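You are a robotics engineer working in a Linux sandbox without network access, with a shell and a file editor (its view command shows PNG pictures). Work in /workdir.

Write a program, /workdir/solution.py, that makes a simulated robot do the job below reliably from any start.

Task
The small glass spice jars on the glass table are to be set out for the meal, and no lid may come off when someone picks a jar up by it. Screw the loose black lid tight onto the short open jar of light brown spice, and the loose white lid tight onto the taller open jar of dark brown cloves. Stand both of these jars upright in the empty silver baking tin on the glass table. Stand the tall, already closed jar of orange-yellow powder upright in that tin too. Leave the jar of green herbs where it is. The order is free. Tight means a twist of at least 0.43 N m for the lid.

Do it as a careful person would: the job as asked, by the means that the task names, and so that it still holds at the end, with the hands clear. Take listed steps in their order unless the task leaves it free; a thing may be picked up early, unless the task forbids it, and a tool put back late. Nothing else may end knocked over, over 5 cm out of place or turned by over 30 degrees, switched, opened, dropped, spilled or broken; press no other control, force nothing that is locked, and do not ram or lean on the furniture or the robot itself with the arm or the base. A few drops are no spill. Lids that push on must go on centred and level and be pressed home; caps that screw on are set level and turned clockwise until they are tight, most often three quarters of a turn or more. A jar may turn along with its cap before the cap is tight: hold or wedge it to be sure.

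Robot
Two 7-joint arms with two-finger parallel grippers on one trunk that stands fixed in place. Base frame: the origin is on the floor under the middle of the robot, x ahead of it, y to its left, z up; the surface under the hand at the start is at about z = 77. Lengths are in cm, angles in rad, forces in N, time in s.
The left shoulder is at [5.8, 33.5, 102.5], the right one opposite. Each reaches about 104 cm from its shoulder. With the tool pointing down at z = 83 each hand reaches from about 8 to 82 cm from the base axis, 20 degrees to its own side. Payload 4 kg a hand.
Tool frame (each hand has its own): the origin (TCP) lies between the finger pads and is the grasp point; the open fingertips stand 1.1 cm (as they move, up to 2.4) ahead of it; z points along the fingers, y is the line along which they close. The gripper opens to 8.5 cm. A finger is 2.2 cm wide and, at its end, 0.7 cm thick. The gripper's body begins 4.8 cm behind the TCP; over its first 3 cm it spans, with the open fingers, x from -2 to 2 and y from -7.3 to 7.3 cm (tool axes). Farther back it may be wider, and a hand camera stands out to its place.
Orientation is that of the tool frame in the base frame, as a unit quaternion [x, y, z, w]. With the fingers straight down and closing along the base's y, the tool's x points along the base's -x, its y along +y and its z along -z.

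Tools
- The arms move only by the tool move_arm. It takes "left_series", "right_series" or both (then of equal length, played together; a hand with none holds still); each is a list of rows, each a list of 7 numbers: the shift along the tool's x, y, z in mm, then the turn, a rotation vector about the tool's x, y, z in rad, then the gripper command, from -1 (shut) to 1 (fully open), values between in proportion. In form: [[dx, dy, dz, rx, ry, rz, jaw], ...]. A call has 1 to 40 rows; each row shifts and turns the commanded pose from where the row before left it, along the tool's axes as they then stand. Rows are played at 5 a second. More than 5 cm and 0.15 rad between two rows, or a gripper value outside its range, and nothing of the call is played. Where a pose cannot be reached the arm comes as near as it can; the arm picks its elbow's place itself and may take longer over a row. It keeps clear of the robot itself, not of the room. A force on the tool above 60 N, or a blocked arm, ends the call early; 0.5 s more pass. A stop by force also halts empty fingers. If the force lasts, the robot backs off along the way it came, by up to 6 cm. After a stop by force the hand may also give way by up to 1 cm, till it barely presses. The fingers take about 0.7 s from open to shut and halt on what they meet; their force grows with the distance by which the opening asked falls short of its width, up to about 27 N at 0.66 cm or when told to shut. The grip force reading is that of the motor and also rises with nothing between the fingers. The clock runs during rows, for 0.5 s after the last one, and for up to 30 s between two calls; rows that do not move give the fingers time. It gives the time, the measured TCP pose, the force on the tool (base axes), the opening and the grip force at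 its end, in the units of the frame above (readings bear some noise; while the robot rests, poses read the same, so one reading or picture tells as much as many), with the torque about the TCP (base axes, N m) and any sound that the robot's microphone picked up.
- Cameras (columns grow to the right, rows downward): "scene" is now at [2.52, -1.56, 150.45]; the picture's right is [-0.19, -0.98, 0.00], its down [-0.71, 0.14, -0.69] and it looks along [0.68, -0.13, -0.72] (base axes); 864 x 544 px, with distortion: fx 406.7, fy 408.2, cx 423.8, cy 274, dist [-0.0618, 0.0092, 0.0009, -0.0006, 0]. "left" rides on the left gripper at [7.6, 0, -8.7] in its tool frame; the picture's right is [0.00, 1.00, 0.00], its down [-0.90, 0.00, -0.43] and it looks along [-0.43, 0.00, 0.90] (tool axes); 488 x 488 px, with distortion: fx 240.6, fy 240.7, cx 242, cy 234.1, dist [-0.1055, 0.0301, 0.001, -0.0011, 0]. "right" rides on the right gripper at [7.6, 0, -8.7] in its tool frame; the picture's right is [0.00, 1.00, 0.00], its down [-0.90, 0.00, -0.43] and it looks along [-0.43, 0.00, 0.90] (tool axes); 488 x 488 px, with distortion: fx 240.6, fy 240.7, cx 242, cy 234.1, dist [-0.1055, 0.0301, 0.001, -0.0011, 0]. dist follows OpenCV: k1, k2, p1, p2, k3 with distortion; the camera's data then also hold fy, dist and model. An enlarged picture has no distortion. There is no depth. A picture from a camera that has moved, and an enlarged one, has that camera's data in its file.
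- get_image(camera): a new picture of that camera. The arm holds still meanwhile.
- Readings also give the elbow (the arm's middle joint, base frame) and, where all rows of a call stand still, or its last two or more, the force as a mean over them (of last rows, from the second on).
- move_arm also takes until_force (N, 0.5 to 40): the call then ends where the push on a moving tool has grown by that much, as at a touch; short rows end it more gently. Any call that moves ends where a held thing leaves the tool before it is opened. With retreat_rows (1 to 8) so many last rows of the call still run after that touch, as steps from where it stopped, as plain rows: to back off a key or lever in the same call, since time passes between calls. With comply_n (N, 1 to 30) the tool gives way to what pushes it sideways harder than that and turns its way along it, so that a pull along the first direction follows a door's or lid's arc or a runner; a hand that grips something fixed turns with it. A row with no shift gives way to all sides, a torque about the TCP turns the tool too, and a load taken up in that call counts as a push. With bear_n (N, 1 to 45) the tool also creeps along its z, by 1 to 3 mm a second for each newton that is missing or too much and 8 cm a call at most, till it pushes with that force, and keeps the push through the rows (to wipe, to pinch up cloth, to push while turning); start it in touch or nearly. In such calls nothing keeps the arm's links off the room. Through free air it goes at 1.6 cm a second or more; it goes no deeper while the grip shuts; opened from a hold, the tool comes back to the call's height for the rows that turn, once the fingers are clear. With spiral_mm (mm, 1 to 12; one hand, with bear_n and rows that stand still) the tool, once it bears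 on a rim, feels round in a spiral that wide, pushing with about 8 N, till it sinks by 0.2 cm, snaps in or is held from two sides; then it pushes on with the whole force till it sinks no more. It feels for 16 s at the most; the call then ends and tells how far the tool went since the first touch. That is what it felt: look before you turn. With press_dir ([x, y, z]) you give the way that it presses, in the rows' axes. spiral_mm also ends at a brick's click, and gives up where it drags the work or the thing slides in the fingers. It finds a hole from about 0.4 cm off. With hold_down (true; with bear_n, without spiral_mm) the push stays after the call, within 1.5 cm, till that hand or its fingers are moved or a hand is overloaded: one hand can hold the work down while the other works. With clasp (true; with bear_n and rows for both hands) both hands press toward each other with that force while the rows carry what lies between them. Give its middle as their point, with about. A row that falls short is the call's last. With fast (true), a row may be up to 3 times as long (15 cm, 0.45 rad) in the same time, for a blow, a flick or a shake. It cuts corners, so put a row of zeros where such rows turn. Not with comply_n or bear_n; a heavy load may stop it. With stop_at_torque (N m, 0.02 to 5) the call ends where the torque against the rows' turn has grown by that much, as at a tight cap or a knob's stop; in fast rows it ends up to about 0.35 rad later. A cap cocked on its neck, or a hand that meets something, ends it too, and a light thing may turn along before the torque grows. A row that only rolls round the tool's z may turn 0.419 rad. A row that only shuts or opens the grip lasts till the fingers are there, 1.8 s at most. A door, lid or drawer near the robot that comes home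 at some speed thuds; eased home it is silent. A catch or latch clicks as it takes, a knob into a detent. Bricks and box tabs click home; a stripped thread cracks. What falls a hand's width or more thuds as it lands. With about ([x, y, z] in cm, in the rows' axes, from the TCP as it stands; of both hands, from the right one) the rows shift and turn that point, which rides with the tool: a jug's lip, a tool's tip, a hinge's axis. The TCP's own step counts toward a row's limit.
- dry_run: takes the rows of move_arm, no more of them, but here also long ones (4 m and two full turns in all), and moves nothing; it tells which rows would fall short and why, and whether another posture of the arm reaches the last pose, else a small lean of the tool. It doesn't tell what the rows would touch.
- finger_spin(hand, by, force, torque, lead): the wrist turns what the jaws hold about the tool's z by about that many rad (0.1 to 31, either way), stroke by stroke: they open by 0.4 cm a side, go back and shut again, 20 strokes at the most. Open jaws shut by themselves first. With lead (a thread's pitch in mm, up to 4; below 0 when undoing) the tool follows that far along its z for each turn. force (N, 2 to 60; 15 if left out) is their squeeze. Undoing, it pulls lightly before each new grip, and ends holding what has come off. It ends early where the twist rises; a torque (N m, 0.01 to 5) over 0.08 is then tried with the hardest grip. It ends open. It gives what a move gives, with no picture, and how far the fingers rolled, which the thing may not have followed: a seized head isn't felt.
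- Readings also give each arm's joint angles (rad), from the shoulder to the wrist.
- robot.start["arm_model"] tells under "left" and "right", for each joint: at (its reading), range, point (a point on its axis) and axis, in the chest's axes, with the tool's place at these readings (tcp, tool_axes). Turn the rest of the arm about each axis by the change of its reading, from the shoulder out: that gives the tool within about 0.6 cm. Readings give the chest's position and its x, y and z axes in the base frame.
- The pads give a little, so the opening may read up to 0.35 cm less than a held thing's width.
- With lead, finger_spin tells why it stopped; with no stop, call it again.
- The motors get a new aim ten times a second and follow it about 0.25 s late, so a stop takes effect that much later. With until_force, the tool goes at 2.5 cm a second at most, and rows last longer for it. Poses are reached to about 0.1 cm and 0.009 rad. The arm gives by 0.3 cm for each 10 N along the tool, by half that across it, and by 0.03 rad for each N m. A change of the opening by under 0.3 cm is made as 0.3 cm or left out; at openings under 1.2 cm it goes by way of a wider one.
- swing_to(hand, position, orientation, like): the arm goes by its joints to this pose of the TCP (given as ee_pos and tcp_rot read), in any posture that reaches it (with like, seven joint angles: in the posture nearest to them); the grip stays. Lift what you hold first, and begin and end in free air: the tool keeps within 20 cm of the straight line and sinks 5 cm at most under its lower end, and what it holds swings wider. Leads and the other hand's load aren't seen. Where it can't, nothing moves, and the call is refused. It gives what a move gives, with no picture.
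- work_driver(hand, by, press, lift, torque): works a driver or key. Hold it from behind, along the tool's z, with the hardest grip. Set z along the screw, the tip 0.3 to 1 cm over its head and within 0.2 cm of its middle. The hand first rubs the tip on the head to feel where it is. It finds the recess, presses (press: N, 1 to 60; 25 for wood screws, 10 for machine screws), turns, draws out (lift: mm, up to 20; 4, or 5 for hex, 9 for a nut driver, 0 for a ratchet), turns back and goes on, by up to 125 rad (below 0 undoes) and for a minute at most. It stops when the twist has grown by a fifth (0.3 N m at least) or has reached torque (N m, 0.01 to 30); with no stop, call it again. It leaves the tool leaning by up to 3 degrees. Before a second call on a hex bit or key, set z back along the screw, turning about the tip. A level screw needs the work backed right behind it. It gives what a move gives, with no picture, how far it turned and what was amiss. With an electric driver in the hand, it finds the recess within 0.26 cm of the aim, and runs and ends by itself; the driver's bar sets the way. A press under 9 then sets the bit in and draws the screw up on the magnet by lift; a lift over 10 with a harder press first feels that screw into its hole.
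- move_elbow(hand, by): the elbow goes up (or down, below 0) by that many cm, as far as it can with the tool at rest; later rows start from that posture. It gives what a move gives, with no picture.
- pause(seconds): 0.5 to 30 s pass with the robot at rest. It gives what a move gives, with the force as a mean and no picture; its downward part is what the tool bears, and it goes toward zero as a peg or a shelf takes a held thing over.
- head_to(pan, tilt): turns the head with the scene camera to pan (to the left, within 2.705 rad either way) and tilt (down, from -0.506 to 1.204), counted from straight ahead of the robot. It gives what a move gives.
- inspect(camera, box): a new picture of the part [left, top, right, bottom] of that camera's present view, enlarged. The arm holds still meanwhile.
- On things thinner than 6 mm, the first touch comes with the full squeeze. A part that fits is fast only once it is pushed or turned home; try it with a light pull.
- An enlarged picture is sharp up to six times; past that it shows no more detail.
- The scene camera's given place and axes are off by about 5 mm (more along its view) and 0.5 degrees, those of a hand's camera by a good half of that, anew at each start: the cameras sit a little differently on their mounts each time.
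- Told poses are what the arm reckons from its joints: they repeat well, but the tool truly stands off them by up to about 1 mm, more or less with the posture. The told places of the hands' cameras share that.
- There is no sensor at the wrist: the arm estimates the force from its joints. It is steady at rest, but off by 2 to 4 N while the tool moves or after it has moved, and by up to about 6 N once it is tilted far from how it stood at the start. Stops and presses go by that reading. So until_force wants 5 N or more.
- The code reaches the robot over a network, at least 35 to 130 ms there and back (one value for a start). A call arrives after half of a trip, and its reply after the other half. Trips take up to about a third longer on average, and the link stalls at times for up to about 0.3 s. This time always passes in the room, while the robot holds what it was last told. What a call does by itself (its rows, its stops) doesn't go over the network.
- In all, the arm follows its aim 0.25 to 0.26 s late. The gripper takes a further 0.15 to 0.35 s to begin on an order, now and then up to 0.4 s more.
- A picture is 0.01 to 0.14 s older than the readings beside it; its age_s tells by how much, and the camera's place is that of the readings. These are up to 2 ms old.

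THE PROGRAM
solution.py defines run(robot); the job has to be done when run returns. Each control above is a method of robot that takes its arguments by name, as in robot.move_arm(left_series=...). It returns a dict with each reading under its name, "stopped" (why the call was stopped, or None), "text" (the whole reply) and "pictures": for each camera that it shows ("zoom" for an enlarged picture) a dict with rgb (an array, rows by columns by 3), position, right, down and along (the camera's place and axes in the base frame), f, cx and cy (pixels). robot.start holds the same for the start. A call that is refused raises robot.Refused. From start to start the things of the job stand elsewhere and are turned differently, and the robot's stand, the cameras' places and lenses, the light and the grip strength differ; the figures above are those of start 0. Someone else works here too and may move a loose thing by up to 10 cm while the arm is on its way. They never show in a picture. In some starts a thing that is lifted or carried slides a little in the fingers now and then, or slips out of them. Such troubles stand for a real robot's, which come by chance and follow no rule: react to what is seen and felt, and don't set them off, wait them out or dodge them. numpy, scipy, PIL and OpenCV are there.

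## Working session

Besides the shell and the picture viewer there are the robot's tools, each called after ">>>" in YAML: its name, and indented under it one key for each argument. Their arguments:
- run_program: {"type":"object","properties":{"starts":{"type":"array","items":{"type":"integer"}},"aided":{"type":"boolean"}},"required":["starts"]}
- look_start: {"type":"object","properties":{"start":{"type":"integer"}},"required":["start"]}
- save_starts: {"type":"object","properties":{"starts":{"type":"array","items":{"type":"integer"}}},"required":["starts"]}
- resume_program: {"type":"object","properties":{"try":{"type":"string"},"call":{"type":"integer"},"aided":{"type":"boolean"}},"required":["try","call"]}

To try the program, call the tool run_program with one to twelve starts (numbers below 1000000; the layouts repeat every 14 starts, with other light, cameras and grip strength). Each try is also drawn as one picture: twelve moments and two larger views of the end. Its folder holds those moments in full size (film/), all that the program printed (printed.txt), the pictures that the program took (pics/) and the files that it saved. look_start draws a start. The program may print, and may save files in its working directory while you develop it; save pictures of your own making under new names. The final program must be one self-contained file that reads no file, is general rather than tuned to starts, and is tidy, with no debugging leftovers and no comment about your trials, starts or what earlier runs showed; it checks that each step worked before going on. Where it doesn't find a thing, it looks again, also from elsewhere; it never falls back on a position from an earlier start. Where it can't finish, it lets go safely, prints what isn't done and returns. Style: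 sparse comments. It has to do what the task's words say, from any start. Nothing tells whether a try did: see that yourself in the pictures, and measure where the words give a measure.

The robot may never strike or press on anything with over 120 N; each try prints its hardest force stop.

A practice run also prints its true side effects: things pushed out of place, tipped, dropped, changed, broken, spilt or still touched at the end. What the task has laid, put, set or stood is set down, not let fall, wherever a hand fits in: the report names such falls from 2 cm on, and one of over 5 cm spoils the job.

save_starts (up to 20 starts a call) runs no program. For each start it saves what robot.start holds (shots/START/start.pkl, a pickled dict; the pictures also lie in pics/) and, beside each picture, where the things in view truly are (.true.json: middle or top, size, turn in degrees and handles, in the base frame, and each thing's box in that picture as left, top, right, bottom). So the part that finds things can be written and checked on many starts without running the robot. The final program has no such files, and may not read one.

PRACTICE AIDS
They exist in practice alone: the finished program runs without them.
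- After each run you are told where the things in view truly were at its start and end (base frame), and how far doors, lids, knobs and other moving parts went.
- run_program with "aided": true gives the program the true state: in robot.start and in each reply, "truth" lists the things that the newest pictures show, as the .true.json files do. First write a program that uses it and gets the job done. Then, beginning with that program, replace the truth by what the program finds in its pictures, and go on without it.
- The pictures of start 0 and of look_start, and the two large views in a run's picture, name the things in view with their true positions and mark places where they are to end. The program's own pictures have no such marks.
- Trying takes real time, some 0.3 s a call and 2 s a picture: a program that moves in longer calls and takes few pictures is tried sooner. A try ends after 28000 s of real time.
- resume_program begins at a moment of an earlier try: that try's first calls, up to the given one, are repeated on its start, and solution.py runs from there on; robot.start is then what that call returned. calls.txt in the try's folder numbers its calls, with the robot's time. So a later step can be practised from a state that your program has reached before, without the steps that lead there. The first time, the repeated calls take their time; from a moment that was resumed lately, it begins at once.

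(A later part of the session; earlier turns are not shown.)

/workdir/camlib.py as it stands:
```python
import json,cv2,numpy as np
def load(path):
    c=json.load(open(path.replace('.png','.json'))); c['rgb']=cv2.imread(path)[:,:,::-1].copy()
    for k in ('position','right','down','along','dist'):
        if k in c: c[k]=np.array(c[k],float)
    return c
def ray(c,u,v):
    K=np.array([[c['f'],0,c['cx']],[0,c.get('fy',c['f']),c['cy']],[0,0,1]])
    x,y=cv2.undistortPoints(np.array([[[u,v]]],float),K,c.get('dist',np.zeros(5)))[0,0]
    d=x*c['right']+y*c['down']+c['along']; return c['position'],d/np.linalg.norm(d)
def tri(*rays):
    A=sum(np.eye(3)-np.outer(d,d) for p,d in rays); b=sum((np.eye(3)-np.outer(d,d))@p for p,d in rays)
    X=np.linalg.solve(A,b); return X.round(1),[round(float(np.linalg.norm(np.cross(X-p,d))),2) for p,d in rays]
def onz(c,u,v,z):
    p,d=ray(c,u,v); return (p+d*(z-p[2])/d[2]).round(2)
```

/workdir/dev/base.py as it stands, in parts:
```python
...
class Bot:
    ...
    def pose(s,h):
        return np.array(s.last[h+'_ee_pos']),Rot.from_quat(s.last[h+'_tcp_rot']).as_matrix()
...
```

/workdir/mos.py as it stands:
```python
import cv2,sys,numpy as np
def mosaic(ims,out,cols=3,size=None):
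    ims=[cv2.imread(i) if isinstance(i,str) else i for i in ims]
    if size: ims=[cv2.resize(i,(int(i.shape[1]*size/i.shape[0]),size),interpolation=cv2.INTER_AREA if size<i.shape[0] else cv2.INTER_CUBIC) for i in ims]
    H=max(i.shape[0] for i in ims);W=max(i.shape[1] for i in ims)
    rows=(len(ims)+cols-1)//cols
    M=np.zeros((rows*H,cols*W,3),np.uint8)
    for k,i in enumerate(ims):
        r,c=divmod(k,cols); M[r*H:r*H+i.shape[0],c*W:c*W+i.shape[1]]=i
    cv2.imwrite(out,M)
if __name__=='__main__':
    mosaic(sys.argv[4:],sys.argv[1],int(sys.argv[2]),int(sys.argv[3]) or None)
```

View /workdir/pics/a.png

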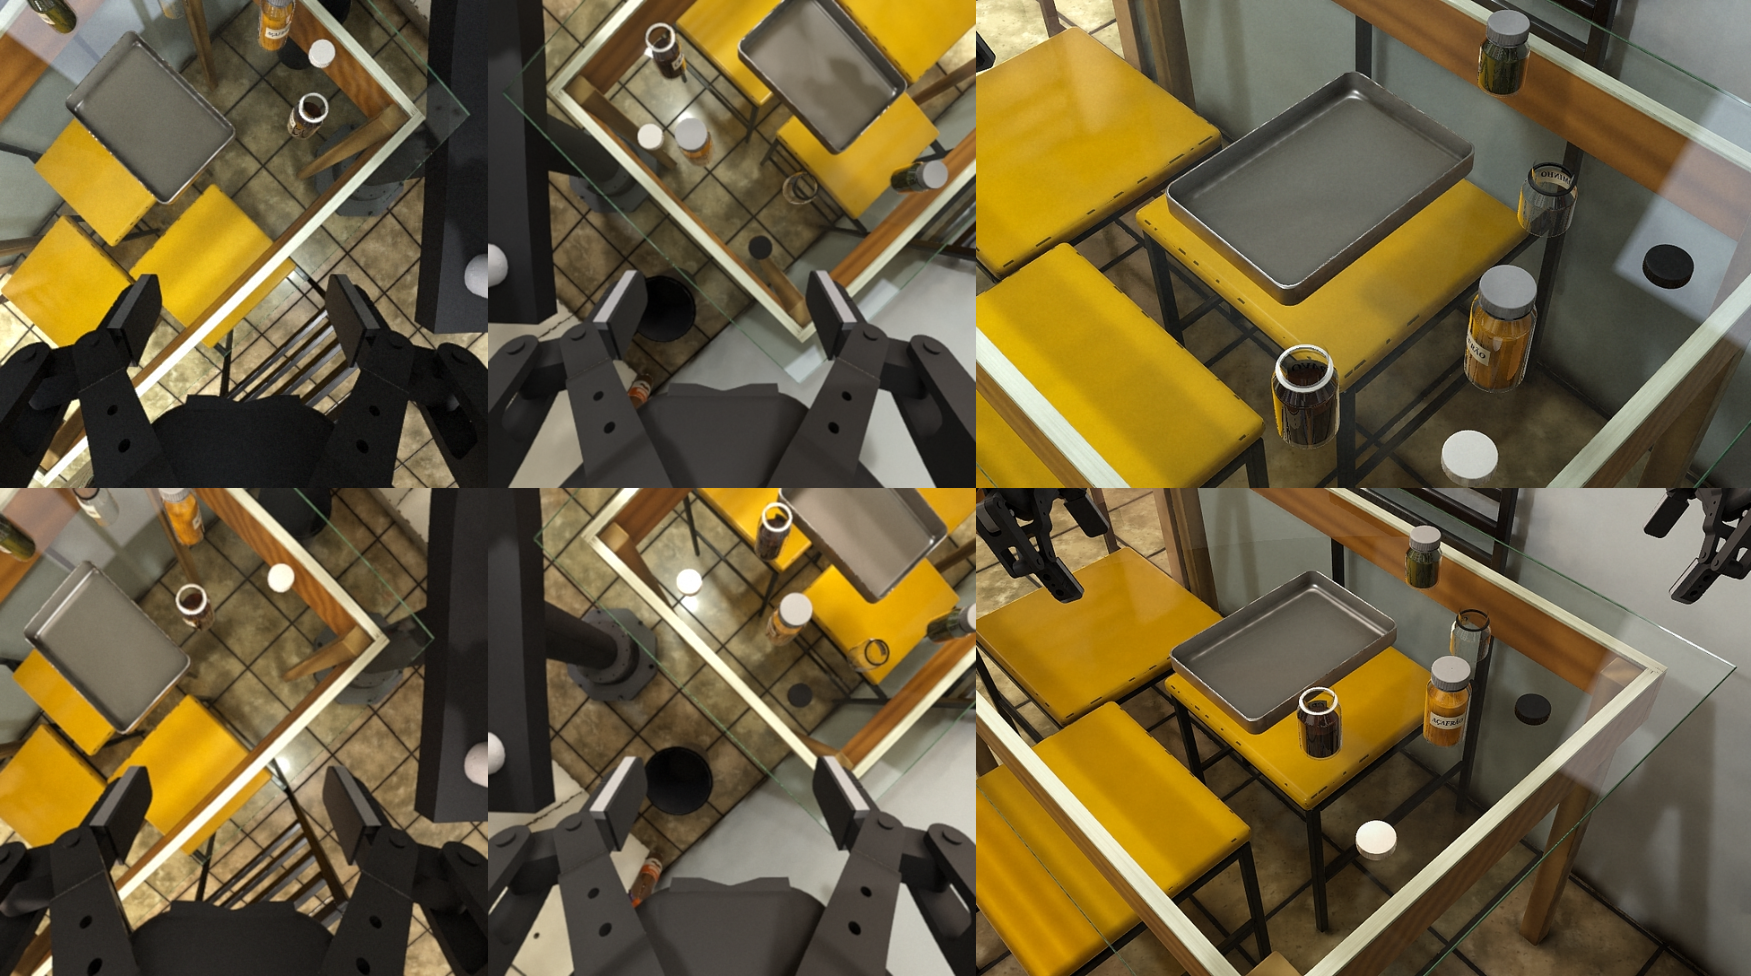

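```bash
cd /workdir; cat > ringgeo.py <<'E'
from camlib import *
from mos import mosaic
def proj(c,P):
    d=P-c['position']; x=d@c['right']/(d@c['along']); y=d@c['down']/(d@c['along'])
    k=c.get('dist',np.zeros(5)); r2=x*x+y*y; f=1+k[0]*r2+k[1]*r2*r2
    xd=x*f+2*k[2]*x*y+k[3]*(r2+2*x*x); yd=y*f+k[2]*(r2+2*y*y)+2*k[3]*x*y
    return (c['f']*xd+c['cx']).astype('f4'),(c.get('fy',c['f'])*yd+c['cy']).astype('f4')
def rect(c,x,y,z,half=4,cell=0.025):
    g=np.arange(-half,half,cell); X,Y=np.meshgrid(x+g,y+g); u,v=proj(c,np.dstack([X,Y,np.full_like(X,z)]))
    im=cv2.remap(c['rgb'][:,:,::-1],u,v,cv2.INTER_CUBIC); n=len(g)//2
    for r in (1.8,2.2): 
        for a in np.arange(0,6.28,0.2): cv2.circle(im,(int(n+r/cell*np.cos(a)),int(n+r/cell*np.sin(a))),1,(0,0,255),-1)
    return im
ims=[rect(load('runs/002_start0/pics/003_zoom.png'),49.9,9.8,85.2),rect(load('runs/003_start0/pics/031_left.png'),50.1,9.9,85.3),rect(load('runs/005_start0/pics/015_right.png'),49.8,9.8,85.2),rect(load('runs/002_start0/pics/008_zoom.png'),67,-9.3,82.8),rect(load('runs/002_start0/pics/013_zoom.png'),67,-9.3,82.8),
rect(load('runs/002_start0/pics/013_zoom.png'),55.2,-6.7,88.2),rect(load('runs/002_start0/pics/013_zoom.png'),63.6,-21.2,78.3),rect(load('runs/002_start0/pics/012_zoom.png'),49.9,9.8,85.2),rect(load('runs/002_start0/pics/002_left.png'),43.8,-1.4,78.3),rect(load('runs/002_start0/pics/007_right.png'),63.6,-21.2,78.3)]
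mosaic(ims,'pics/a.png',5)
E
python3 ringgeo.py
```

```text
(no output)
```

View /workdir/pics/a.png

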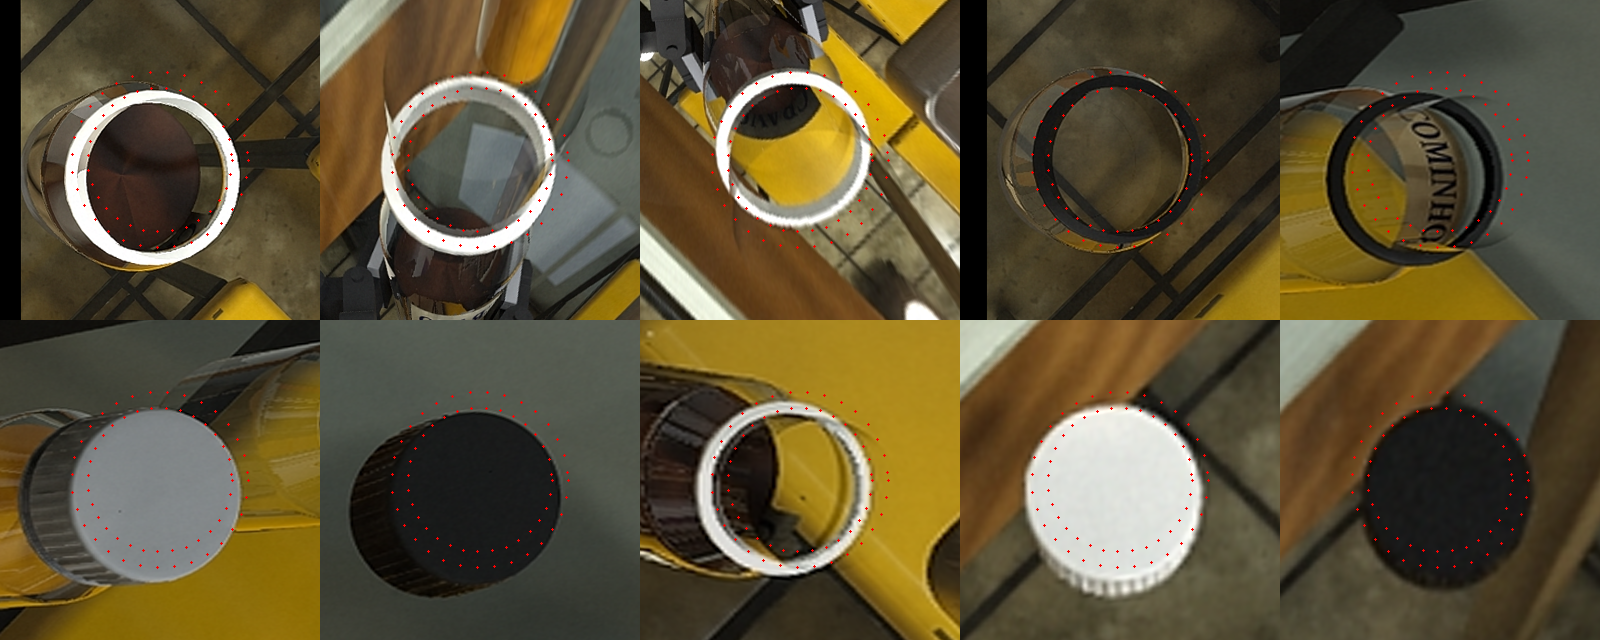

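```bash
cd /workdir; cat > dev/p0_head.py <<'E'
"""Screw the loose lids onto the two open spice jars and stand three jars in the baking tin.

The right hand holds a jar from the side while the left hand seats and turns its lid.
Lengths are in cm and angles in rad. A hand's pose is (x, y, z, heading, lean): the heading
points to the camera's side of the hand, and the fingers lean that way from straight down.
"""
from dataclasses import dataclass
from itertools import product

import cv2
import numpy as np
from scipy.ndimage import maximum_filter
from scipy.spatial import Delaunay
from scipy.spatial.transform import Rotation

rad = np.radians

TABLE = 77.0
AREA = (28.0, 108.0, -48.0, 48.0)
JAR_RADIUS, LID_RADIUS, LID_HEIGHT = 2.6, 2.2, 1.3
RING_RADIUS, RING_DEPTH = 1.98, 1.25
CAP_RISE = 0.35
TIN_HALF, TIN_HEIGHT = np.array([13.0, 9.0]), 3.0


class Setback(Exception):
    """A step did not work; the job goes on after a fresh look."""


@dataclass(eq=False)
class Thing:
    name: str
    height: float
    shade: int  # of its lid or neck ring: 1 white, 0 grey, -1 black
    filling: str = None
    is_lid: bool = False
    is_open: bool = False
    xy: np.ndarray = None

    @property
    def radius(self):
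        return LID_RADIUS if self.is_lid else JAR_RADIUS

    @property
    def top(self):
        return TABLE + self.height


@dataclass
class Tin:
    xy: np.ndarray
    yaw: float

    @property
    def axes(self):
        return np.array([unit(self.yaw), unit(self.yaw + np.pi / 2)])

    def inset(self, xy):
        """How far points lie inside the rim; below zero outside."""
        over = np.abs((xy - self.xy) @ self.axes.T) - TIN_HALF + 1.5
        return 1.5 - np.linalg.norm(np.maximum(over, 0), axis=-1) - np.minimum(over.max(-1), 0)


def unit(angle):
    return np.array([np.cos(angle), np.sin(angle)])


def wrap(angle):
    return (angle + np.pi) % (2 * np.pi) - np.pi


def dist(a, b):
    return float(np.linalg.norm(np.asarray(a) - b))


def ramp(value, low, high):
    return np.clip((value - low) / (high - low), 0, 1)


def tip_length(gap):
    return 2.4 - 1.3 * (gap / 8.5) ** 2.7


E
cat > dev/p1_see.py <<'E'
# ---------------------------------------------------------------- seeing

class View:
    """A picture as log brightness, redness and yellowness, sampled at places in the room."""

    def __init__(self, picture, slack):
        self.slack = slack
        self.origin = np.array(picture["position"], float)
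        self.axes = np.array([picture[k] for k in ("right", "down", "along")], float)
        self.lens = (picture["f"], picture.get("fy", picture["f"]), picture["cx"], picture["cy"])
        self.distortion = picture.get("dist", np.zeros(5))
        smooth = cv2.GaussianBlur(np.asarray(picture["rgb"], np.float32), (0, 0), 0.6)
        r, g, b = np.moveaxis(np.log(smooth + 12), 2, 0)
        self.image = np.dstack([(r + g + b) / 3, r - g, (r + g) / 2 - b, np.ones_like(r)])

    def project(self, points):
        x, y, z = np.moveaxis((points - self.origin) @ self.axes.T, -1, 0)
        x, y = (np.clip(a / np.maximum(z, 0.5), -1.6, 1.6) for a in (x, y))
        k1, k2, p1, p2, _ = self.distortion
        r2 = x * x + y * y
        gain = 1 + k1 * r2 + k2 * r2 * r2
        fx, fy, cx, cy = self.lens
        u = fx * (x * gain + 2 * p1 * x * y + p2 * (r2 + 2 * x * x)) + cx
        v = fy * (y * gain + 2 * p2 * x * y + p1 * (r2 + 2 * y * y)) + cy
        return np.stack([u, v], -1).astype(np.float32)

    def hide(self, corners):
        hull = cv2.convexHull(self.project(corners).round().astype(np.int32))
        cv2.fillConvexPoly(self.image, hull, (0, 0, 0, 0))

    def plane(self, xs, ys, z):
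        """Colours on a level grid, and which of them are in sight."""
        grid = np.stack(np.meshgrid(xs, ys, [z], indexing="ij"), -1)[:, :, 0]
        seen = cv2.remap(self.image, self.project(grid), None, cv2.INTER_LINEAR)
        return np.moveaxis(seen[..., :3], 2, 0).copy(), seen[..., 3] > 0.99


def grid_over(area, cell, border=0):
    x0, x1, y0, y1 = area
    return [low + cell * np.arange(-border, int((high - low) / cell) + 1 + border)
            for low, high in ((x0, x1), (y0, y1))]


def around(xy, reach):
    return xy[0] - reach, xy[0] + reach, xy[1] - reach, xy[1] + reach


def filling_match(view, thing, xs, ys):
    """How well the colour under a lid fits the jar's spice; 1 where the view can't tell."""
    best, known = 0.0, False
    for height in (1.0, 2.2, 0.55 * thing.height):
        (light, red, yellow), seen = view.plane(xs, ys, TABLE + height)
        match = {"orange": ramp(yellow, 0.4, 0.7) * ramp(red, 0.1, 0.2) * ramp(light, 3.6, 4.0),
                 "brown": ramp(light, 4.5, 4.1) * ramp(red, 0.0, 0.1),
                 "green": ramp(light, 4.6, 4.2) * ramp(red, 0.1, 0.0)}[thing.filling]
        best, known = np.maximum(best, match * seen), known | seen
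    sideways = np.hypot(xs[:, None] - view.origin[0], ys[None] - view.origin[1])
    known = known & (sideways * (thing.height - 2.2) / (view.origin[2] - TABLE) > 3.0)
    return np.where(known, best, 1.0)


def outline_score(view, thing, area, cell, spokes=24, edge=0.22):
    """For each place in the area: how well the thing's lid or neck ring fits, and if it shows."""
    pad = int(2.8 / cell)
    xs, ys = grid_over(area, cell)
    wide = grid_over(area, cell, pad)

    def at(image, offset):
        i, j = np.rint(offset / cell).astype(int) + pad
        return image[..., i:i + len(xs), j:j + len(ys)]

    top, seen = view.plane(*wide, thing.top - RING_DEPTH * thing.is_open)
    foot = None if thing.is_open else view.plane(*wide, thing.top - LID_HEIGHT)[0]
    ways = [unit(a) for a in np.arange(spokes) * 2 * np.pi / spokes]
    inner = RING_RADIUS if thing.is_open else LID_RADIUS - edge - 0.05
    own = sum(at(top, inner * way) for way in ways) / spokes
    if not thing.is_open:
        own = sum(at(top, 1.0 * way) for way in ways[::2]) / len(ways[::2])
    total = shown = 0.0
    for way in ways:
        inside = at(top, inner * way)
        if thing.is_open:
            beside = [at(top[0], (inner + side * (edge + 0.22)) * way) for side in (1, -1)]
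            fit = sum(np.clip(thing.shade * (inside[0] - b) / 0.3, -1, 1) for b in beside) / 2
        else:
            facing = ((view.origin[0] - xs[:, None]) * way[0]
                      + (view.origin[1] - ys[None]) * way[1]) > LID_RADIUS
            out = (LID_RADIUS + edge) * way
            step = inside - np.where(facing & bool(thing.shade), at(foot, out), at(top, out))
            contrast = thing.shade * step[0] if thing.shade else np.abs(step).sum(0) / 1.5
            fit = np.clip(contrast / 0.25, -1, 1)
        fit = fit - ramp(np.abs(inside - own).sum(0), 0.25, 0.9)
        visible = at(seen, (LID_RADIUS + edge) * way)
        total, shown = total + fit * visible, shown + visible
    light, red, yellow = own
    tone = {1: ramp(light, 4.5, 4.9), 0: ramp(light, 4.1, 4.5), -1: ramp(light, 4.8, 4.4)}
    neutral = ramp(np.abs(red) + np.abs(yellow), 0.7, 0.35)
    score = np.maximum(total / np.maximum(shown, 0.8 * spokes), 0) * tone[thing.shade] * neutral
    if thing.filling and not thing.is_open:
        score = score * (0.4 + 0.6 * filling_match(view, thing, xs, ys))
    return score, shown >= 0.7 * spokes


def search(views, thing, area, taken=(), cell=0.14):
    """The best place for a thing by all views together, and its score."""
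    total = weight = 0.0
    for view in views:
        score, shown = outline_score(view, thing, area, cell)
        spread = maximum_filter(score, 2 * int(view.slack / cell) + 1)
        total = total + cv2.GaussianBlur(spread.astype(np.float32), (0, 0), 0.3 / cell) * shown
        weight = weight + shown
    fused = total / np.maximum(weight, min(2, len(views)))
    xs, ys = grid_over(area, cell)
    for xy in taken:
        fused[np.hypot(xs[:, None] - xy[0], ys[None] - xy[1]) < 3.5] = 0
    i, j = np.unravel_index(fused.argmax(), fused.shape)
    return np.array([xs[i], ys[j]]), float(fused[i, j])


def pinpoint(view, thing, xy, reach=1.2, cell=0.03):
    """The thing's exact place near xy as one view has it, and its score."""
    area = around(xy, reach)
    score = np.mean([outline_score(view, thing, area, cell, 40, edge)[0]
                     for edge in (0.08, 0.22)], axis=0)
    xs, ys = grid_over(area, cell)
    peak = np.maximum(score - 0.9 * score.max(), 0) + 1e-12
    return np.array([peak.sum(1) @ xs, peak.sum(0) @ ys]) / peak.sum(), float(score.max())


def search_tin(views, area, cell=0.4):
    """The tin by the edges of its rim and its grey floor, and its score."""
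    pad = int(16.4 / cell)
    xs, ys = grid_over(area, cell)
    fine = grid_over(area, cell / 2, 2 * pad)
    size = (len(ys) + 2 * pad, len(xs) + 2 * pad)
    angles = rad(np.arange(0, 180, 2.5))
    edges, grey, sight = np.zeros((len(angles), size[1], size[0]), np.float32), 0.0, 0.0

    def coarse(image):
        image = cv2.GaussianBlur(image.astype(np.float32), (0, 0), 1.0)
        return np.pad(image, (0, 1))[::2, ::2][:size[1], :size[0]]

    for view in views:
        colour, seen = view.plane(*fine, TABLE + TIN_HEIGHT)
        seen = cv2.erode(seen.astype(np.uint8), np.ones((5, 5), np.uint8))
        gx, gy = np.gradient(colour, axis=(1, 2))
        xx, yy, xy = (coarse((a * b).sum(0) * seen) for a, b in ((gx, gx), (gy, gy), (gx, gy)))
        for k, angle in enumerate(angles):
            across = (xx - yy) * np.cos(2 * angle) + 2 * xy * np.sin(2 * angle)
            aligned = ramp(across / (xx + yy + 0.003), 0.3, 0.9).astype(np.float32)
            edges[k] += cv2.GaussianBlur(aligned, (0, 0), 0.7 * view.slack / cell)
        grey = grey + coarse(ramp(np.abs(colour[1]) + np.abs(colour[2]), 0.45, 0.25) * seen)
        sight = sight + coarse(seen)

    def summed(image, kernel):
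        return cv2.filter2D(image, -1, kernel / kernel.sum())[pad:-pad, pad:-pad]

    offsets = cell * np.arange(-pad, pad + 1)
    offsets = np.stack(np.meshgrid(offsets, offsets, indexing="ij"), -1)
    best = (None, -1.0)
    for k, yaw in enumerate(angles):
        u, v = np.moveaxis(np.abs(offsets @ Tin(0, yaw).axes.T) - TIN_HALF + 0.15, -1, 0)
        ends, sides = (ramp(np.abs(a), cell, 0) * (b < -1.5) for a, b in ((u, v), (v, u)))
        floor = 1.0 * (np.maximum(u, v) < -1.0)
        parts = [(edges[k], ends), (edges[(k + len(angles) // 2) % len(angles)], sides),
                 (grey, floor)]
        ends, sides, floor = (summed(image, kernel) / np.maximum(summed(sight, kernel), 0.9)
                              for image, kernel in parts)
        score = np.sqrt(np.maximum(ends * sides, 0)) * (0.3 + 0.7 * floor)
        i, j = np.unravel_index(score.argmax(), score.shape)
        if score[i, j] > best[1]:
            best = (Tin(np.array([xs[i], ys[j]]), yaw), float(score[i, j]))
    return best


E
cat > dev/p2_shape.py <<'E'
# ---------------------------------------------------------------- the hands' shape

def frame(pose):
    (c, s), (level, lean) = unit(pose[3]), unit(pose[4])
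    return np.array([[level * c, s, lean * c], [level * s, -c, lean * s], [lean, 0, -level]])


def box(xs, ys, zs, step=None):
    """A box's corners, or with a step a lattice that fills it."""
    return np.array(list(product(*(
        np.linspace(a, b, int(abs(b - a) / step) + 2 if step else 2) for a, b in (xs, ys, zs)))))


def gripper_parts(gap):
    """Corners of the convex parts of the gripper that its own camera sees, in tool axes."""
    half, tip = gap / 2, tip_length(gap)
    parts = [box((-2, 3.6), (-4, 4), (-5.0, -7.5))]
    for side in (1, -1):
        root = box((-1.4, 1.4), (side * half, side * (half + 2.2)), (tip - 4, tip - 4))
        parts.append(np.vstack([box((-1.2, 1.2), (side * half, side * (half + 0.9)), (tip, tip)), root]))
        parts.append(np.vstack([box((-2, 2), (side * (half - 0.3), side * (half + 3.4)), (tip - 4, tip - 5)),
                                box((-2, 2), (side * 0.5, side * 7.3), (-7.5, -7.5))]))
    return parts


E
cat > evalp.py <<'E'
import pickle,glob,time,sys
src=''.join(open(f'dev/{f}.py').read() for f in ('p0_head','p1_see','p2_shape'))
exec(src)
np.set_printoptions(precision=2,suppress=True)
def things(): return {'turmeric jar':Thing('turmeric jar',11.2,0,'orange'),'cloves jar':Thing('cloves jar',9.2,1,'brown',is_open=True),'cumin jar':Thing('cumin jar',6.8,-1,is_open=True),'white':Thing('white',1.3,1,is_lid=True),'black':Thing('black',1.3,-1,is_lid=True),'oregano jar':Thing('oregano jar',8.2,0,'green')}
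def mk(x):
    v=View(x['pic'],1.2 if x['cam']=='scene' else 0.5)
    if x['cam']!='scene':
        s=x['state'];h=x['cam'];R=Rotation.from_quat(s[h+'_tcp_rot']).as_matrix()
        for part in gripper_parts(s[h+'_finger_gap']): v.hide(part@R.T+s[h+'_ee_pos'])
    return v
def truth(d):
    T={}
    for x in d:
        for t in x['truth']: T[t['name'] if t['name']!='lid' else ('white' if t['centre'][0]<57 else 'black')]=np.array(t['centre'][:2])
    return T
if __name__=='__main__':
  for f in sorted(glob.glob('runs/008_*/data.pkl')):
    d=pickle.load(open(f,'rb'));T=truth(d);t0=time.time()
    views=[mk(x) for x in d if x['tag']=='survey']
    out=[]
    if 's' in sys.argv[1]:
      for n,t in things().items():
        xy,sc=search(views,t,AREA); _,sc2=search(views,t,AREA,[T[n]])
        out.append('%s %.1f %.2f/%.2f'%(n[:5],dist(xy,T[n]),sc,sc2))
    if 't' in sys.argv[1]:
      tin,sc=search_tin(views,AREA); out.append('tin %s %.0f %.2f'%(tin.xy-T['baking tin'],np.degrees(tin.yaw),sc))
    if 'p' in sys.argv[1]:
      for n,t in things().items():
        res=[]
        for x in d:
            if x['tag']==n:
                v=mk(x); c,s0=search([v],t,around(T[n],12)); _,s1=search([v],t,around(T[n],12),[T[n]]); xy,sc=pinpoint(v,t,c); res.append((xy-T[n],s0,s1,sc))
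        if res: out.append('%s %s '%(n[:5],np.mean([r[0] for r in res],0))+' '.join('%.2f/%.2f/%.2f'%r[1:] for r in res))
    print(f[9:-9],'%.1fs'%(time.time()-t0),' | '.join(out),flush=True)
E
(python3 evalp.py t; python3 evalp.py p) > /tmp/b.txt & python3 evalp.py s; wait; cat /tmp/b.txt
```

```text
start1 7.8s turme 0.2 0.99/0.51 | clove 0.3 0.93/0.33 | cumin 16.4 0.22/0.22 | white 0.3 0.98/0.43 | black 0.3 0.96/0.35 | orega 0.4 0.72/0.53
start11 7.3s turme 0.3 0.92/0.46 | clove 0.6 0.93/0.26 | cumin 0.3 0.52/0.24 | white 0.3 0.76/0.41 | black 0.1 0.88/0.42 | orega 0.3 0.76/0.35
start13 7.5s turme 0.3 0.99/0.39 | clove 0.0 0.86/0.26 | cumin 17.1 0.26/0.26 | white 0.1 0.92/0.47 | black 0.4 0.97/0.33 | orega 0.5 0.42/0.35
start2 8.6s turme 0.2 0.92/0.54 | clove 0.3 0.90/0.38 | cumin 0.2 0.44/0.21 | white 0.2 0.99/0.42 | black 0.2 0.92/0.39 | orega 0.5 0.96/0.41
start3 7.1s turme 0.3 0.93/0.58 | clove 0.8 0.66/0.32 | cumin 2.1 0.38/0.16 | white 0.3 0.97/0.49 | black 0.4 0.87/0.47 | orega 29.9 0.73/0.73
start4 7.0s turme 0.3 0.91/0.43 | clove 0.4 0.95/0.27 | cumin 0.1 0.26/0.21 | white 0.4 0.99/0.40 | black 0.1 0.91/0.38 | orega 0.2 0.65/0.32
start5 7.0s turme 0.2 0.96/0.52 | clove 0.5 0.95/0.34 | cumin 0.5 0.57/0.20 | white 0.3 0.98/0.39 | black 0.1 0.92/0.38 | orega 0.4 0.53/0.31
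start6 7.1s turme 0.4 0.97/0.60 | clove 0.2 0.90/0.40 | cumin 0.5 0.53/0.17 | white 0.2 0.90/0.45 | black 0.6 0.96/0.31 | orega 0.4 0.79/0.45
start8 7.2s turme 0.5 0.98/0.38 | clove 0.4 0.93/0.21 | cumin 0.5 0.44/0.21 | white 0.4 0.95/0.44 | black 0.4 0.96/0.38 | orega 2.2 0.48/0.34
start9 6.5s turme 0.4 0.95/0.54 | clove 0.4 0.94/0.30 | cumin 0.5 0.26/0.23 | white 0.4 0.99/0.44 | black 0.4 0.94/0.39 | orega 0.6 0.69/0.38
start1 2.0s tin [0.2 0.2] 135 0.57
start11 1.9s tin [-0.2 -0.5] 135 0.57
start13 1.9s tin [-0.1 -0.2] 135 0.55
start2 2.1s tin [-0.2  0.1] 135 0.67
start3 2.0s tin [-0.6 -0.2] 135 0.57
start4 1.9s tin [-0.2 -0.2] 135 0.59
start5 1.8s tin [-0.2  0.2] 135 0.53
start6 1.8s tin [-0.2  0.1] 135 0.62
start8 1.8s tin [0.3 0.2] 135 0.58
start9 2.0s tin [-0.2 -0.2] 135 0.69
start1 0.3s turme [ 0.28 -0.06] 0.97/0.70/1.00 | clove [0.31 0.05] 0.92/0.21/1.00 | cumin [-0.05 -0.14] 0.72/0.23/0.81 | white [0.03 0.02] 0.98/0.27/1.00 0.98/0.51/1.00 | black [ 0.15 -0.03] 0.93/0.44/0.85
start11 0.3s turme [0.08 0.52] 0.97/0.61/0.95 | clove [-0.09 -0.17] 0.92/0.09/1.00 0.92/0.14/1.00 | cumin [0.14 0.7 ] 0.84/0.22/0.96 | white [ 0.01 -0.07] 0.98/0.37/1.00 0.97/0.48/0.99 | black [0.41 0.53] 0.91/0.45/0.80
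start13 0.3s turme [-0.08  0.41] 0.97/0.61/0.99 | clove [-0.11  0.48] 0.87/0.18/0.89 | cumin [0.08 0.09] 0.52/0.13/0.60 | white [-0.01  0.04] 0.98/0.33/0.99 0.98/0.48/1.00 | black [0.12 0.13] 0.86/0.22/0.79
start2 0.3s turme [-0.2  -0.03] 0.98/0.47/1.00 | clove [-0.06  0.03] 0.92/0.12/1.00 0.93/0.18/1.00 | cumin [0.17 0.09] 0.72/0.18/0.84 | white [-0.02  0.06] 0.98/0.47/1.00 0.98/0.50/1.00 | black [0.18 0.19] 0.92/0.49/0.81
start3 0.3s turme [ 0.08 -0.26] 0.97/0.64/1.00 | clove [-0.11 -0.03] 0.93/0.19/1.00 0.93/0.18/1.00 | cumin [0.1  0.08] 0.54/0.11/0.65 | white [-0.04  0.03] 0.98/0.32/1.00 0.97/0.46/1.00 | black [0.3  0.12] 0.95/0.37/0.89
start4 0.3s turme [-0.11  0.58] 0.84/0.57/0.76 | clove [-0.06  0.11] 0.94/0.33/1.00 0.91/0.22/0.98 | cumin [ 0.05 -0.04] 0.49/0.27/0.62 | white [0.02 0.11] 0.99/0.54/1.00 0.98/0.47/1.00 | black [0.15 0.03] 0.90/0.51/0.77
start5 0.3s turme [0.09 0.38] 0.98/0.55/0.96 | clove [0.13 0.02] 0.94/0.24/1.00 0.93/0.25/1.00 | cumin [-0.04  0.01] 0.38/0.05/0.42 | white [0.18 0.  ] 0.99/0.10/1.00 0.98/0.47/1.00 | black [0.1  0.02] 0.93/0.41/0.85
start6 0.3s turme [0.1  0.27] 0.98/0.63/1.00 | clove [0.02 0.09] 0.93/0.20/0.99 0.93/0.15/1.00 | cumin [-0.18  0.28] 0.80/0.14/0.93 | white [0.02 0.14] 0.98/0.41/1.00 0.98/0.49/1.00 | black [-0.07  0.3 ] 0.93/0.50/0.91
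start8 0.3s turme [ 0.26 -0.14] 0.97/0.63/1.00 | clove [0.01 0.02] 0.93/0.06/1.00 0.91/0.12/1.00 | cumin [ 0.02 -0.31] 0.77/0.20/0.88 | white [-0. -0.] 0.98/0.11/1.00 0.97/0.43/0.99 | black [-0.01 -0.23] 0.96/0.31/0.95
start9 0.3s turme [0.12 0.13] 0.94/0.59/0.91 | clove [-0.14  0.08] 0.93/0.21/1.00 0.93/0.23/1.00 | cumin [0.15 0.18] 0.82/0.22/0.94 | white [-0.06  0.07] 0.98/0.28/1.00 0.98/0.52/1.00 | black [0.12 0.16] 0.93/0.42/0.82
```

```bash
cd /workdir; cat > crop.py <<'E'
from evalp import *
from mos import mosaic
ims=[]
for s in (1,13,3,4,9,5):
    d=pickle.load(open(f'runs/008_start{s}/data.pkl','rb'));T=truth(d)
    for x in d:
        if (x['tag']=='survey' and x['cam']!='left') or x['tag']=='cumin jar':
            v=mk(x); xs,ys=grid_over(around(T['cumin jar'],5),0.055)
            g=np.stack(np.meshgrid(xs,ys,[82.55],indexing='ij'),-1)[:,:,0]
            im=cv2.remap(x['pic']['rgb'][:,:,::-1].copy(),v.project(g),None,cv2.INTER_CUBIC)
            im=(255*(im/255.)**0.7).astype('u1')
            cv2.putText(im,'%d %.2f'%(s,outline_score(v,things()['cumin jar'],around(T['cumin jar'],1.2),0.14)[0].max()),(3,14),0,.5,(0,255,0))
            ims.append(im)
mosaic(ims,'pics/a.png',6)
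E
python3 crop.py
```

```text
(no output)
```

View /workdir/pics/a.png

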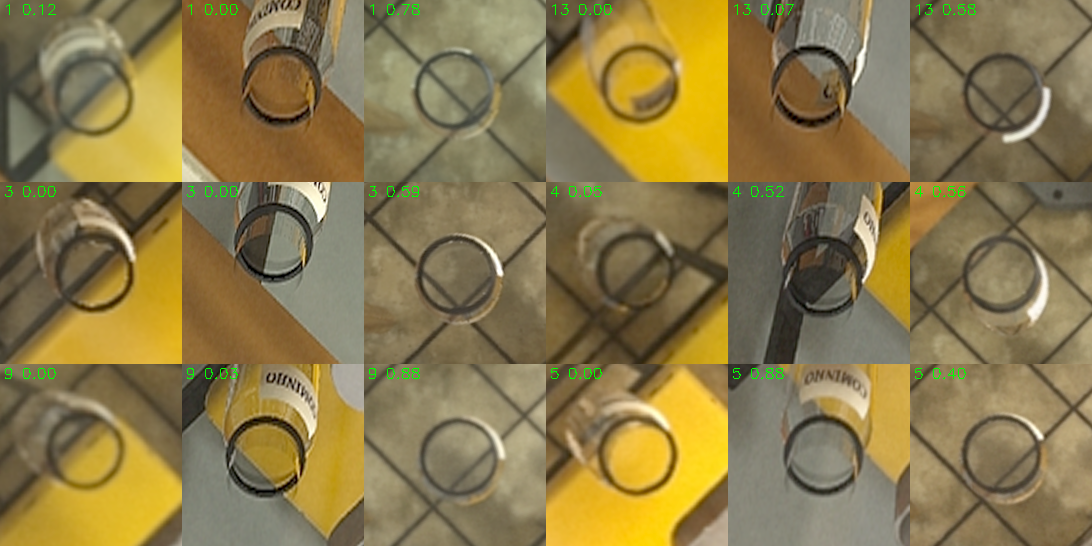

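```bash
cd /workdir; python3 - <<'E'
s=open('dev/p1_see.py').read()
s=s.replace("""        self.image = np.dstack([(r + g + b) / 3, r - g, (r + g) / 2 - b, np.ones_like(r)])""",
"""        light = np.log(smooth @ np.float32([0.4, 0.45, 0.15]) + 12)
        self.image = np.dstack([light, r - g, (r + g) / 2 - b, np.ones_like(r)])""")
a=s.index("def outline_score"); b=s.index("def search(")
s=s[:a]+'''def outline_score(view, thing, area, cell, spokes=24, edge=0.22):
    """For each place in the area: how well the thing's lid or neck ring fits, and if it shows."""
    pad = int(2.8 / cell)
    xs, ys = grid_over(area, cell)
    wide = grid_over(area, cell, pad)
    ways = [unit(a) for a in np.arange(spokes) * 2 * np.pi / spokes]
    top, seen = view.plane(*wide, thing.top - RING_DEPTH * thing.is_open)

    def at(image, offset):
        i, j = np.rint(offset / cell).astype(int) + pad
        return image[..., i:i + len(xs), j:j + len(ys)]

    def ring_fit(way):
        ring, outer, inner = (at(top[0], (RING_RADIUS + side * (edge + 0.25)) * way)
                              for side in (0, 1, -1))
        ridge = np.minimum(thing.shade * (ring - outer), thing.shade * (ring - inner))
        return np.clip(ridge / 0.2, -0.5, 1)

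    def lid_fit(way):
        inside, out = at(top, (LID_RADIUS - edge - 0.05) * way), (LID_RADIUS + edge) * way
        if thing.shade:
            facing = ((view.origin[0] - xs[:, None]) * way[0]
                      + (view.origin[1] - ys[None]) * way[1]) > LID_RADIUS
            contrast = thing.shade * (inside[0] - np.where(facing, at(foot, out), at(top[0], out)))
        else:
            contrast = np.abs(inside - at(top, out)).sum(0) / 1.5
        return np.clip(contrast / 0.25, -1, 1) - ramp(np.abs(inside - own).sum(0), 0.25, 0.9)

    prior = 1.0
    if not thing.is_open:
        foot = view.plane(*wide, thing.top - LID_HEIGHT)[0][0]
        own = sum(at(top, way) for way in ways[::2]) / len(ways[::2])
        tone = {1: (4.5, 4.9), 0: (4.1, 4.5), -1: (4.8, 4.4)}[thing.shade]
        prior = ramp(own[0], *tone) * ramp(np.abs(own[1:]).sum(0), 0.7, 0.35)
        if thing.filling:
            prior = prior * (0.4 + 0.6 * filling_match(view, thing, xs, ys))
    total = shown = 0.0
    for way in ways:
        visible = at(seen, (LID_RADIUS + edge) * way)
        total = total + (ring_fit if thing.is_open else lid_fit)(way) * visible
        shown = shown + visible
    return np.maximum(total / np.maximum(shown, 0.8 * spokes), 0) * prior, shown >= 0.7 * spokes


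'''+s[b:]
open('dev/p1_see.py','w').write(s)
E
sed -i "s/1.2 if x\['cam'\]=='scene'/1.8 if x['cam']=='scene'/" evalp.py
(python3 evalp.py p) > /tmp/b.txt & python3 evalp.py s; wait; cut -d'|' -f2,3 /tmp/b.txt
```

```text
start1 4.8s turme 0.2 0.99/0.54 | clove 0.3 0.94/0.23 | cumin 0.3 0.89/0.24 | white 0.3 0.98/0.45 | black 0.3 0.95/0.35 | orega 0.4 0.70/0.56
start11 4.6s turme 0.3 0.93/0.47 | clove 0.7 0.97/0.26 | cumin 0.1 0.85/0.31 | white 0.3 0.76/0.43 | black 0.1 0.89/0.43 | orega 0.1 0.81/0.41
start13 4.5s turme 0.3 0.99/0.54 | clove 0.0 0.87/0.18 | cumin 0.5 0.80/0.27 | white 0.1 0.92/0.49 | black 0.4 0.97/0.35 | orega 1.0 0.42/0.38
start2 5.2s turme 0.3 0.92/0.63 | clove 0.3 0.90/0.24 | cumin 0.3 0.73/0.26 | white 0.2 0.99/0.42 | black 0.2 0.90/0.40 | orega 0.5 0.95/0.43
start3 4.9s turme 0.2 0.98/0.63 | clove 0.1 0.89/0.27 | cumin 0.3 0.82/0.41 | white 0.3 0.98/0.50 | black 0.2 0.94/0.47 | orega 30.1 0.86/0.86
start4 4.9s turme 0.3 0.91/0.53 | clove 0.4 0.97/0.19 | cumin 0.1 0.68/0.24 | white 0.4 0.99/0.40 | black 0.1 0.90/0.38 | orega 0.3 0.64/0.33
start5 4.7s turme 0.3 0.96/0.68 | clove 0.5 0.97/0.17 | cumin 0.3 0.92/0.27 | white 0.3 0.98/0.41 | black 0.1 0.92/0.39 | orega 0.4 0.53/0.34
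start6 4.4s turme 0.4 0.96/0.79 | clove 0.2 0.92/0.21 | cumin 0.3 0.79/0.26 | white 0.2 0.89/0.46 | black 0.6 0.96/0.31 | orega 0.5 0.77/0.46
start8 4.6s turme 0.3 0.99/0.43 | clove 0.3 0.96/0.19 | cumin 0.3 0.89/0.32 | white 0.3 0.96/0.44 | black 0.3 0.99/0.45 | orega 1.9 0.48/0.44
start9 4.5s turme 0.4 0.95/0.63 | clove 0.4 0.95/0.20 | cumin 0.5 0.94/0.24 | white 0.4 0.99/0.43 | black 0.4 0.93/0.36 | orega 0.6 0.68/0.41
 clove [0.31 0.06] 0.95/0.18/1.00 | cumin [-0.06 -0.14] 0.84/0.28/0.90 
 clove [-0.09 -0.17] 0.95/0.29/1.00 0.94/0.26/1.00 | cumin [0.14 0.71] 0.93/0.28/1.00 
 clove [-0.11  0.49] 0.90/0.24/0.95 | cumin [0.1  0.04] 0.75/0.29/0.86 
 clove [-0.06  0.04] 0.95/0.28/1.00 0.94/0.20/1.00 | cumin [0.17 0.09] 0.77/0.31/0.91 
 clove [-0.11 -0.03] 0.95/0.20/1.00 0.94/0.19/1.00 | cumin [0.12 0.04] 0.79/0.36/0.90 
 clove [-0.05  0.13] 0.95/0.23/1.00 0.86/0.20/0.94 | cumin [ 0.1  -0.05] 0.86/0.32/0.94 
 clove [0.13 0.02] 0.95/0.17/1.00 0.94/0.26/1.00 | cumin [-0.05  0.02] 0.93/0.27/1.00 
 clove [0.02 0.09] 0.95/0.19/1.00 0.95/0.10/1.00 | cumin [-0.18  0.26] 0.87/0.32/0.97 
 clove [0.02 0.02] 0.96/0.25/1.00 0.95/0.28/1.00 | cumin [ 0.02 -0.32] 0.82/0.34/0.92 
 clove [-0.13  0.08] 0.95/0.18/1.00 0.94/0.20/1.00 | cumin [0.13 0.17] 0.90/0.32/0.95 
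```

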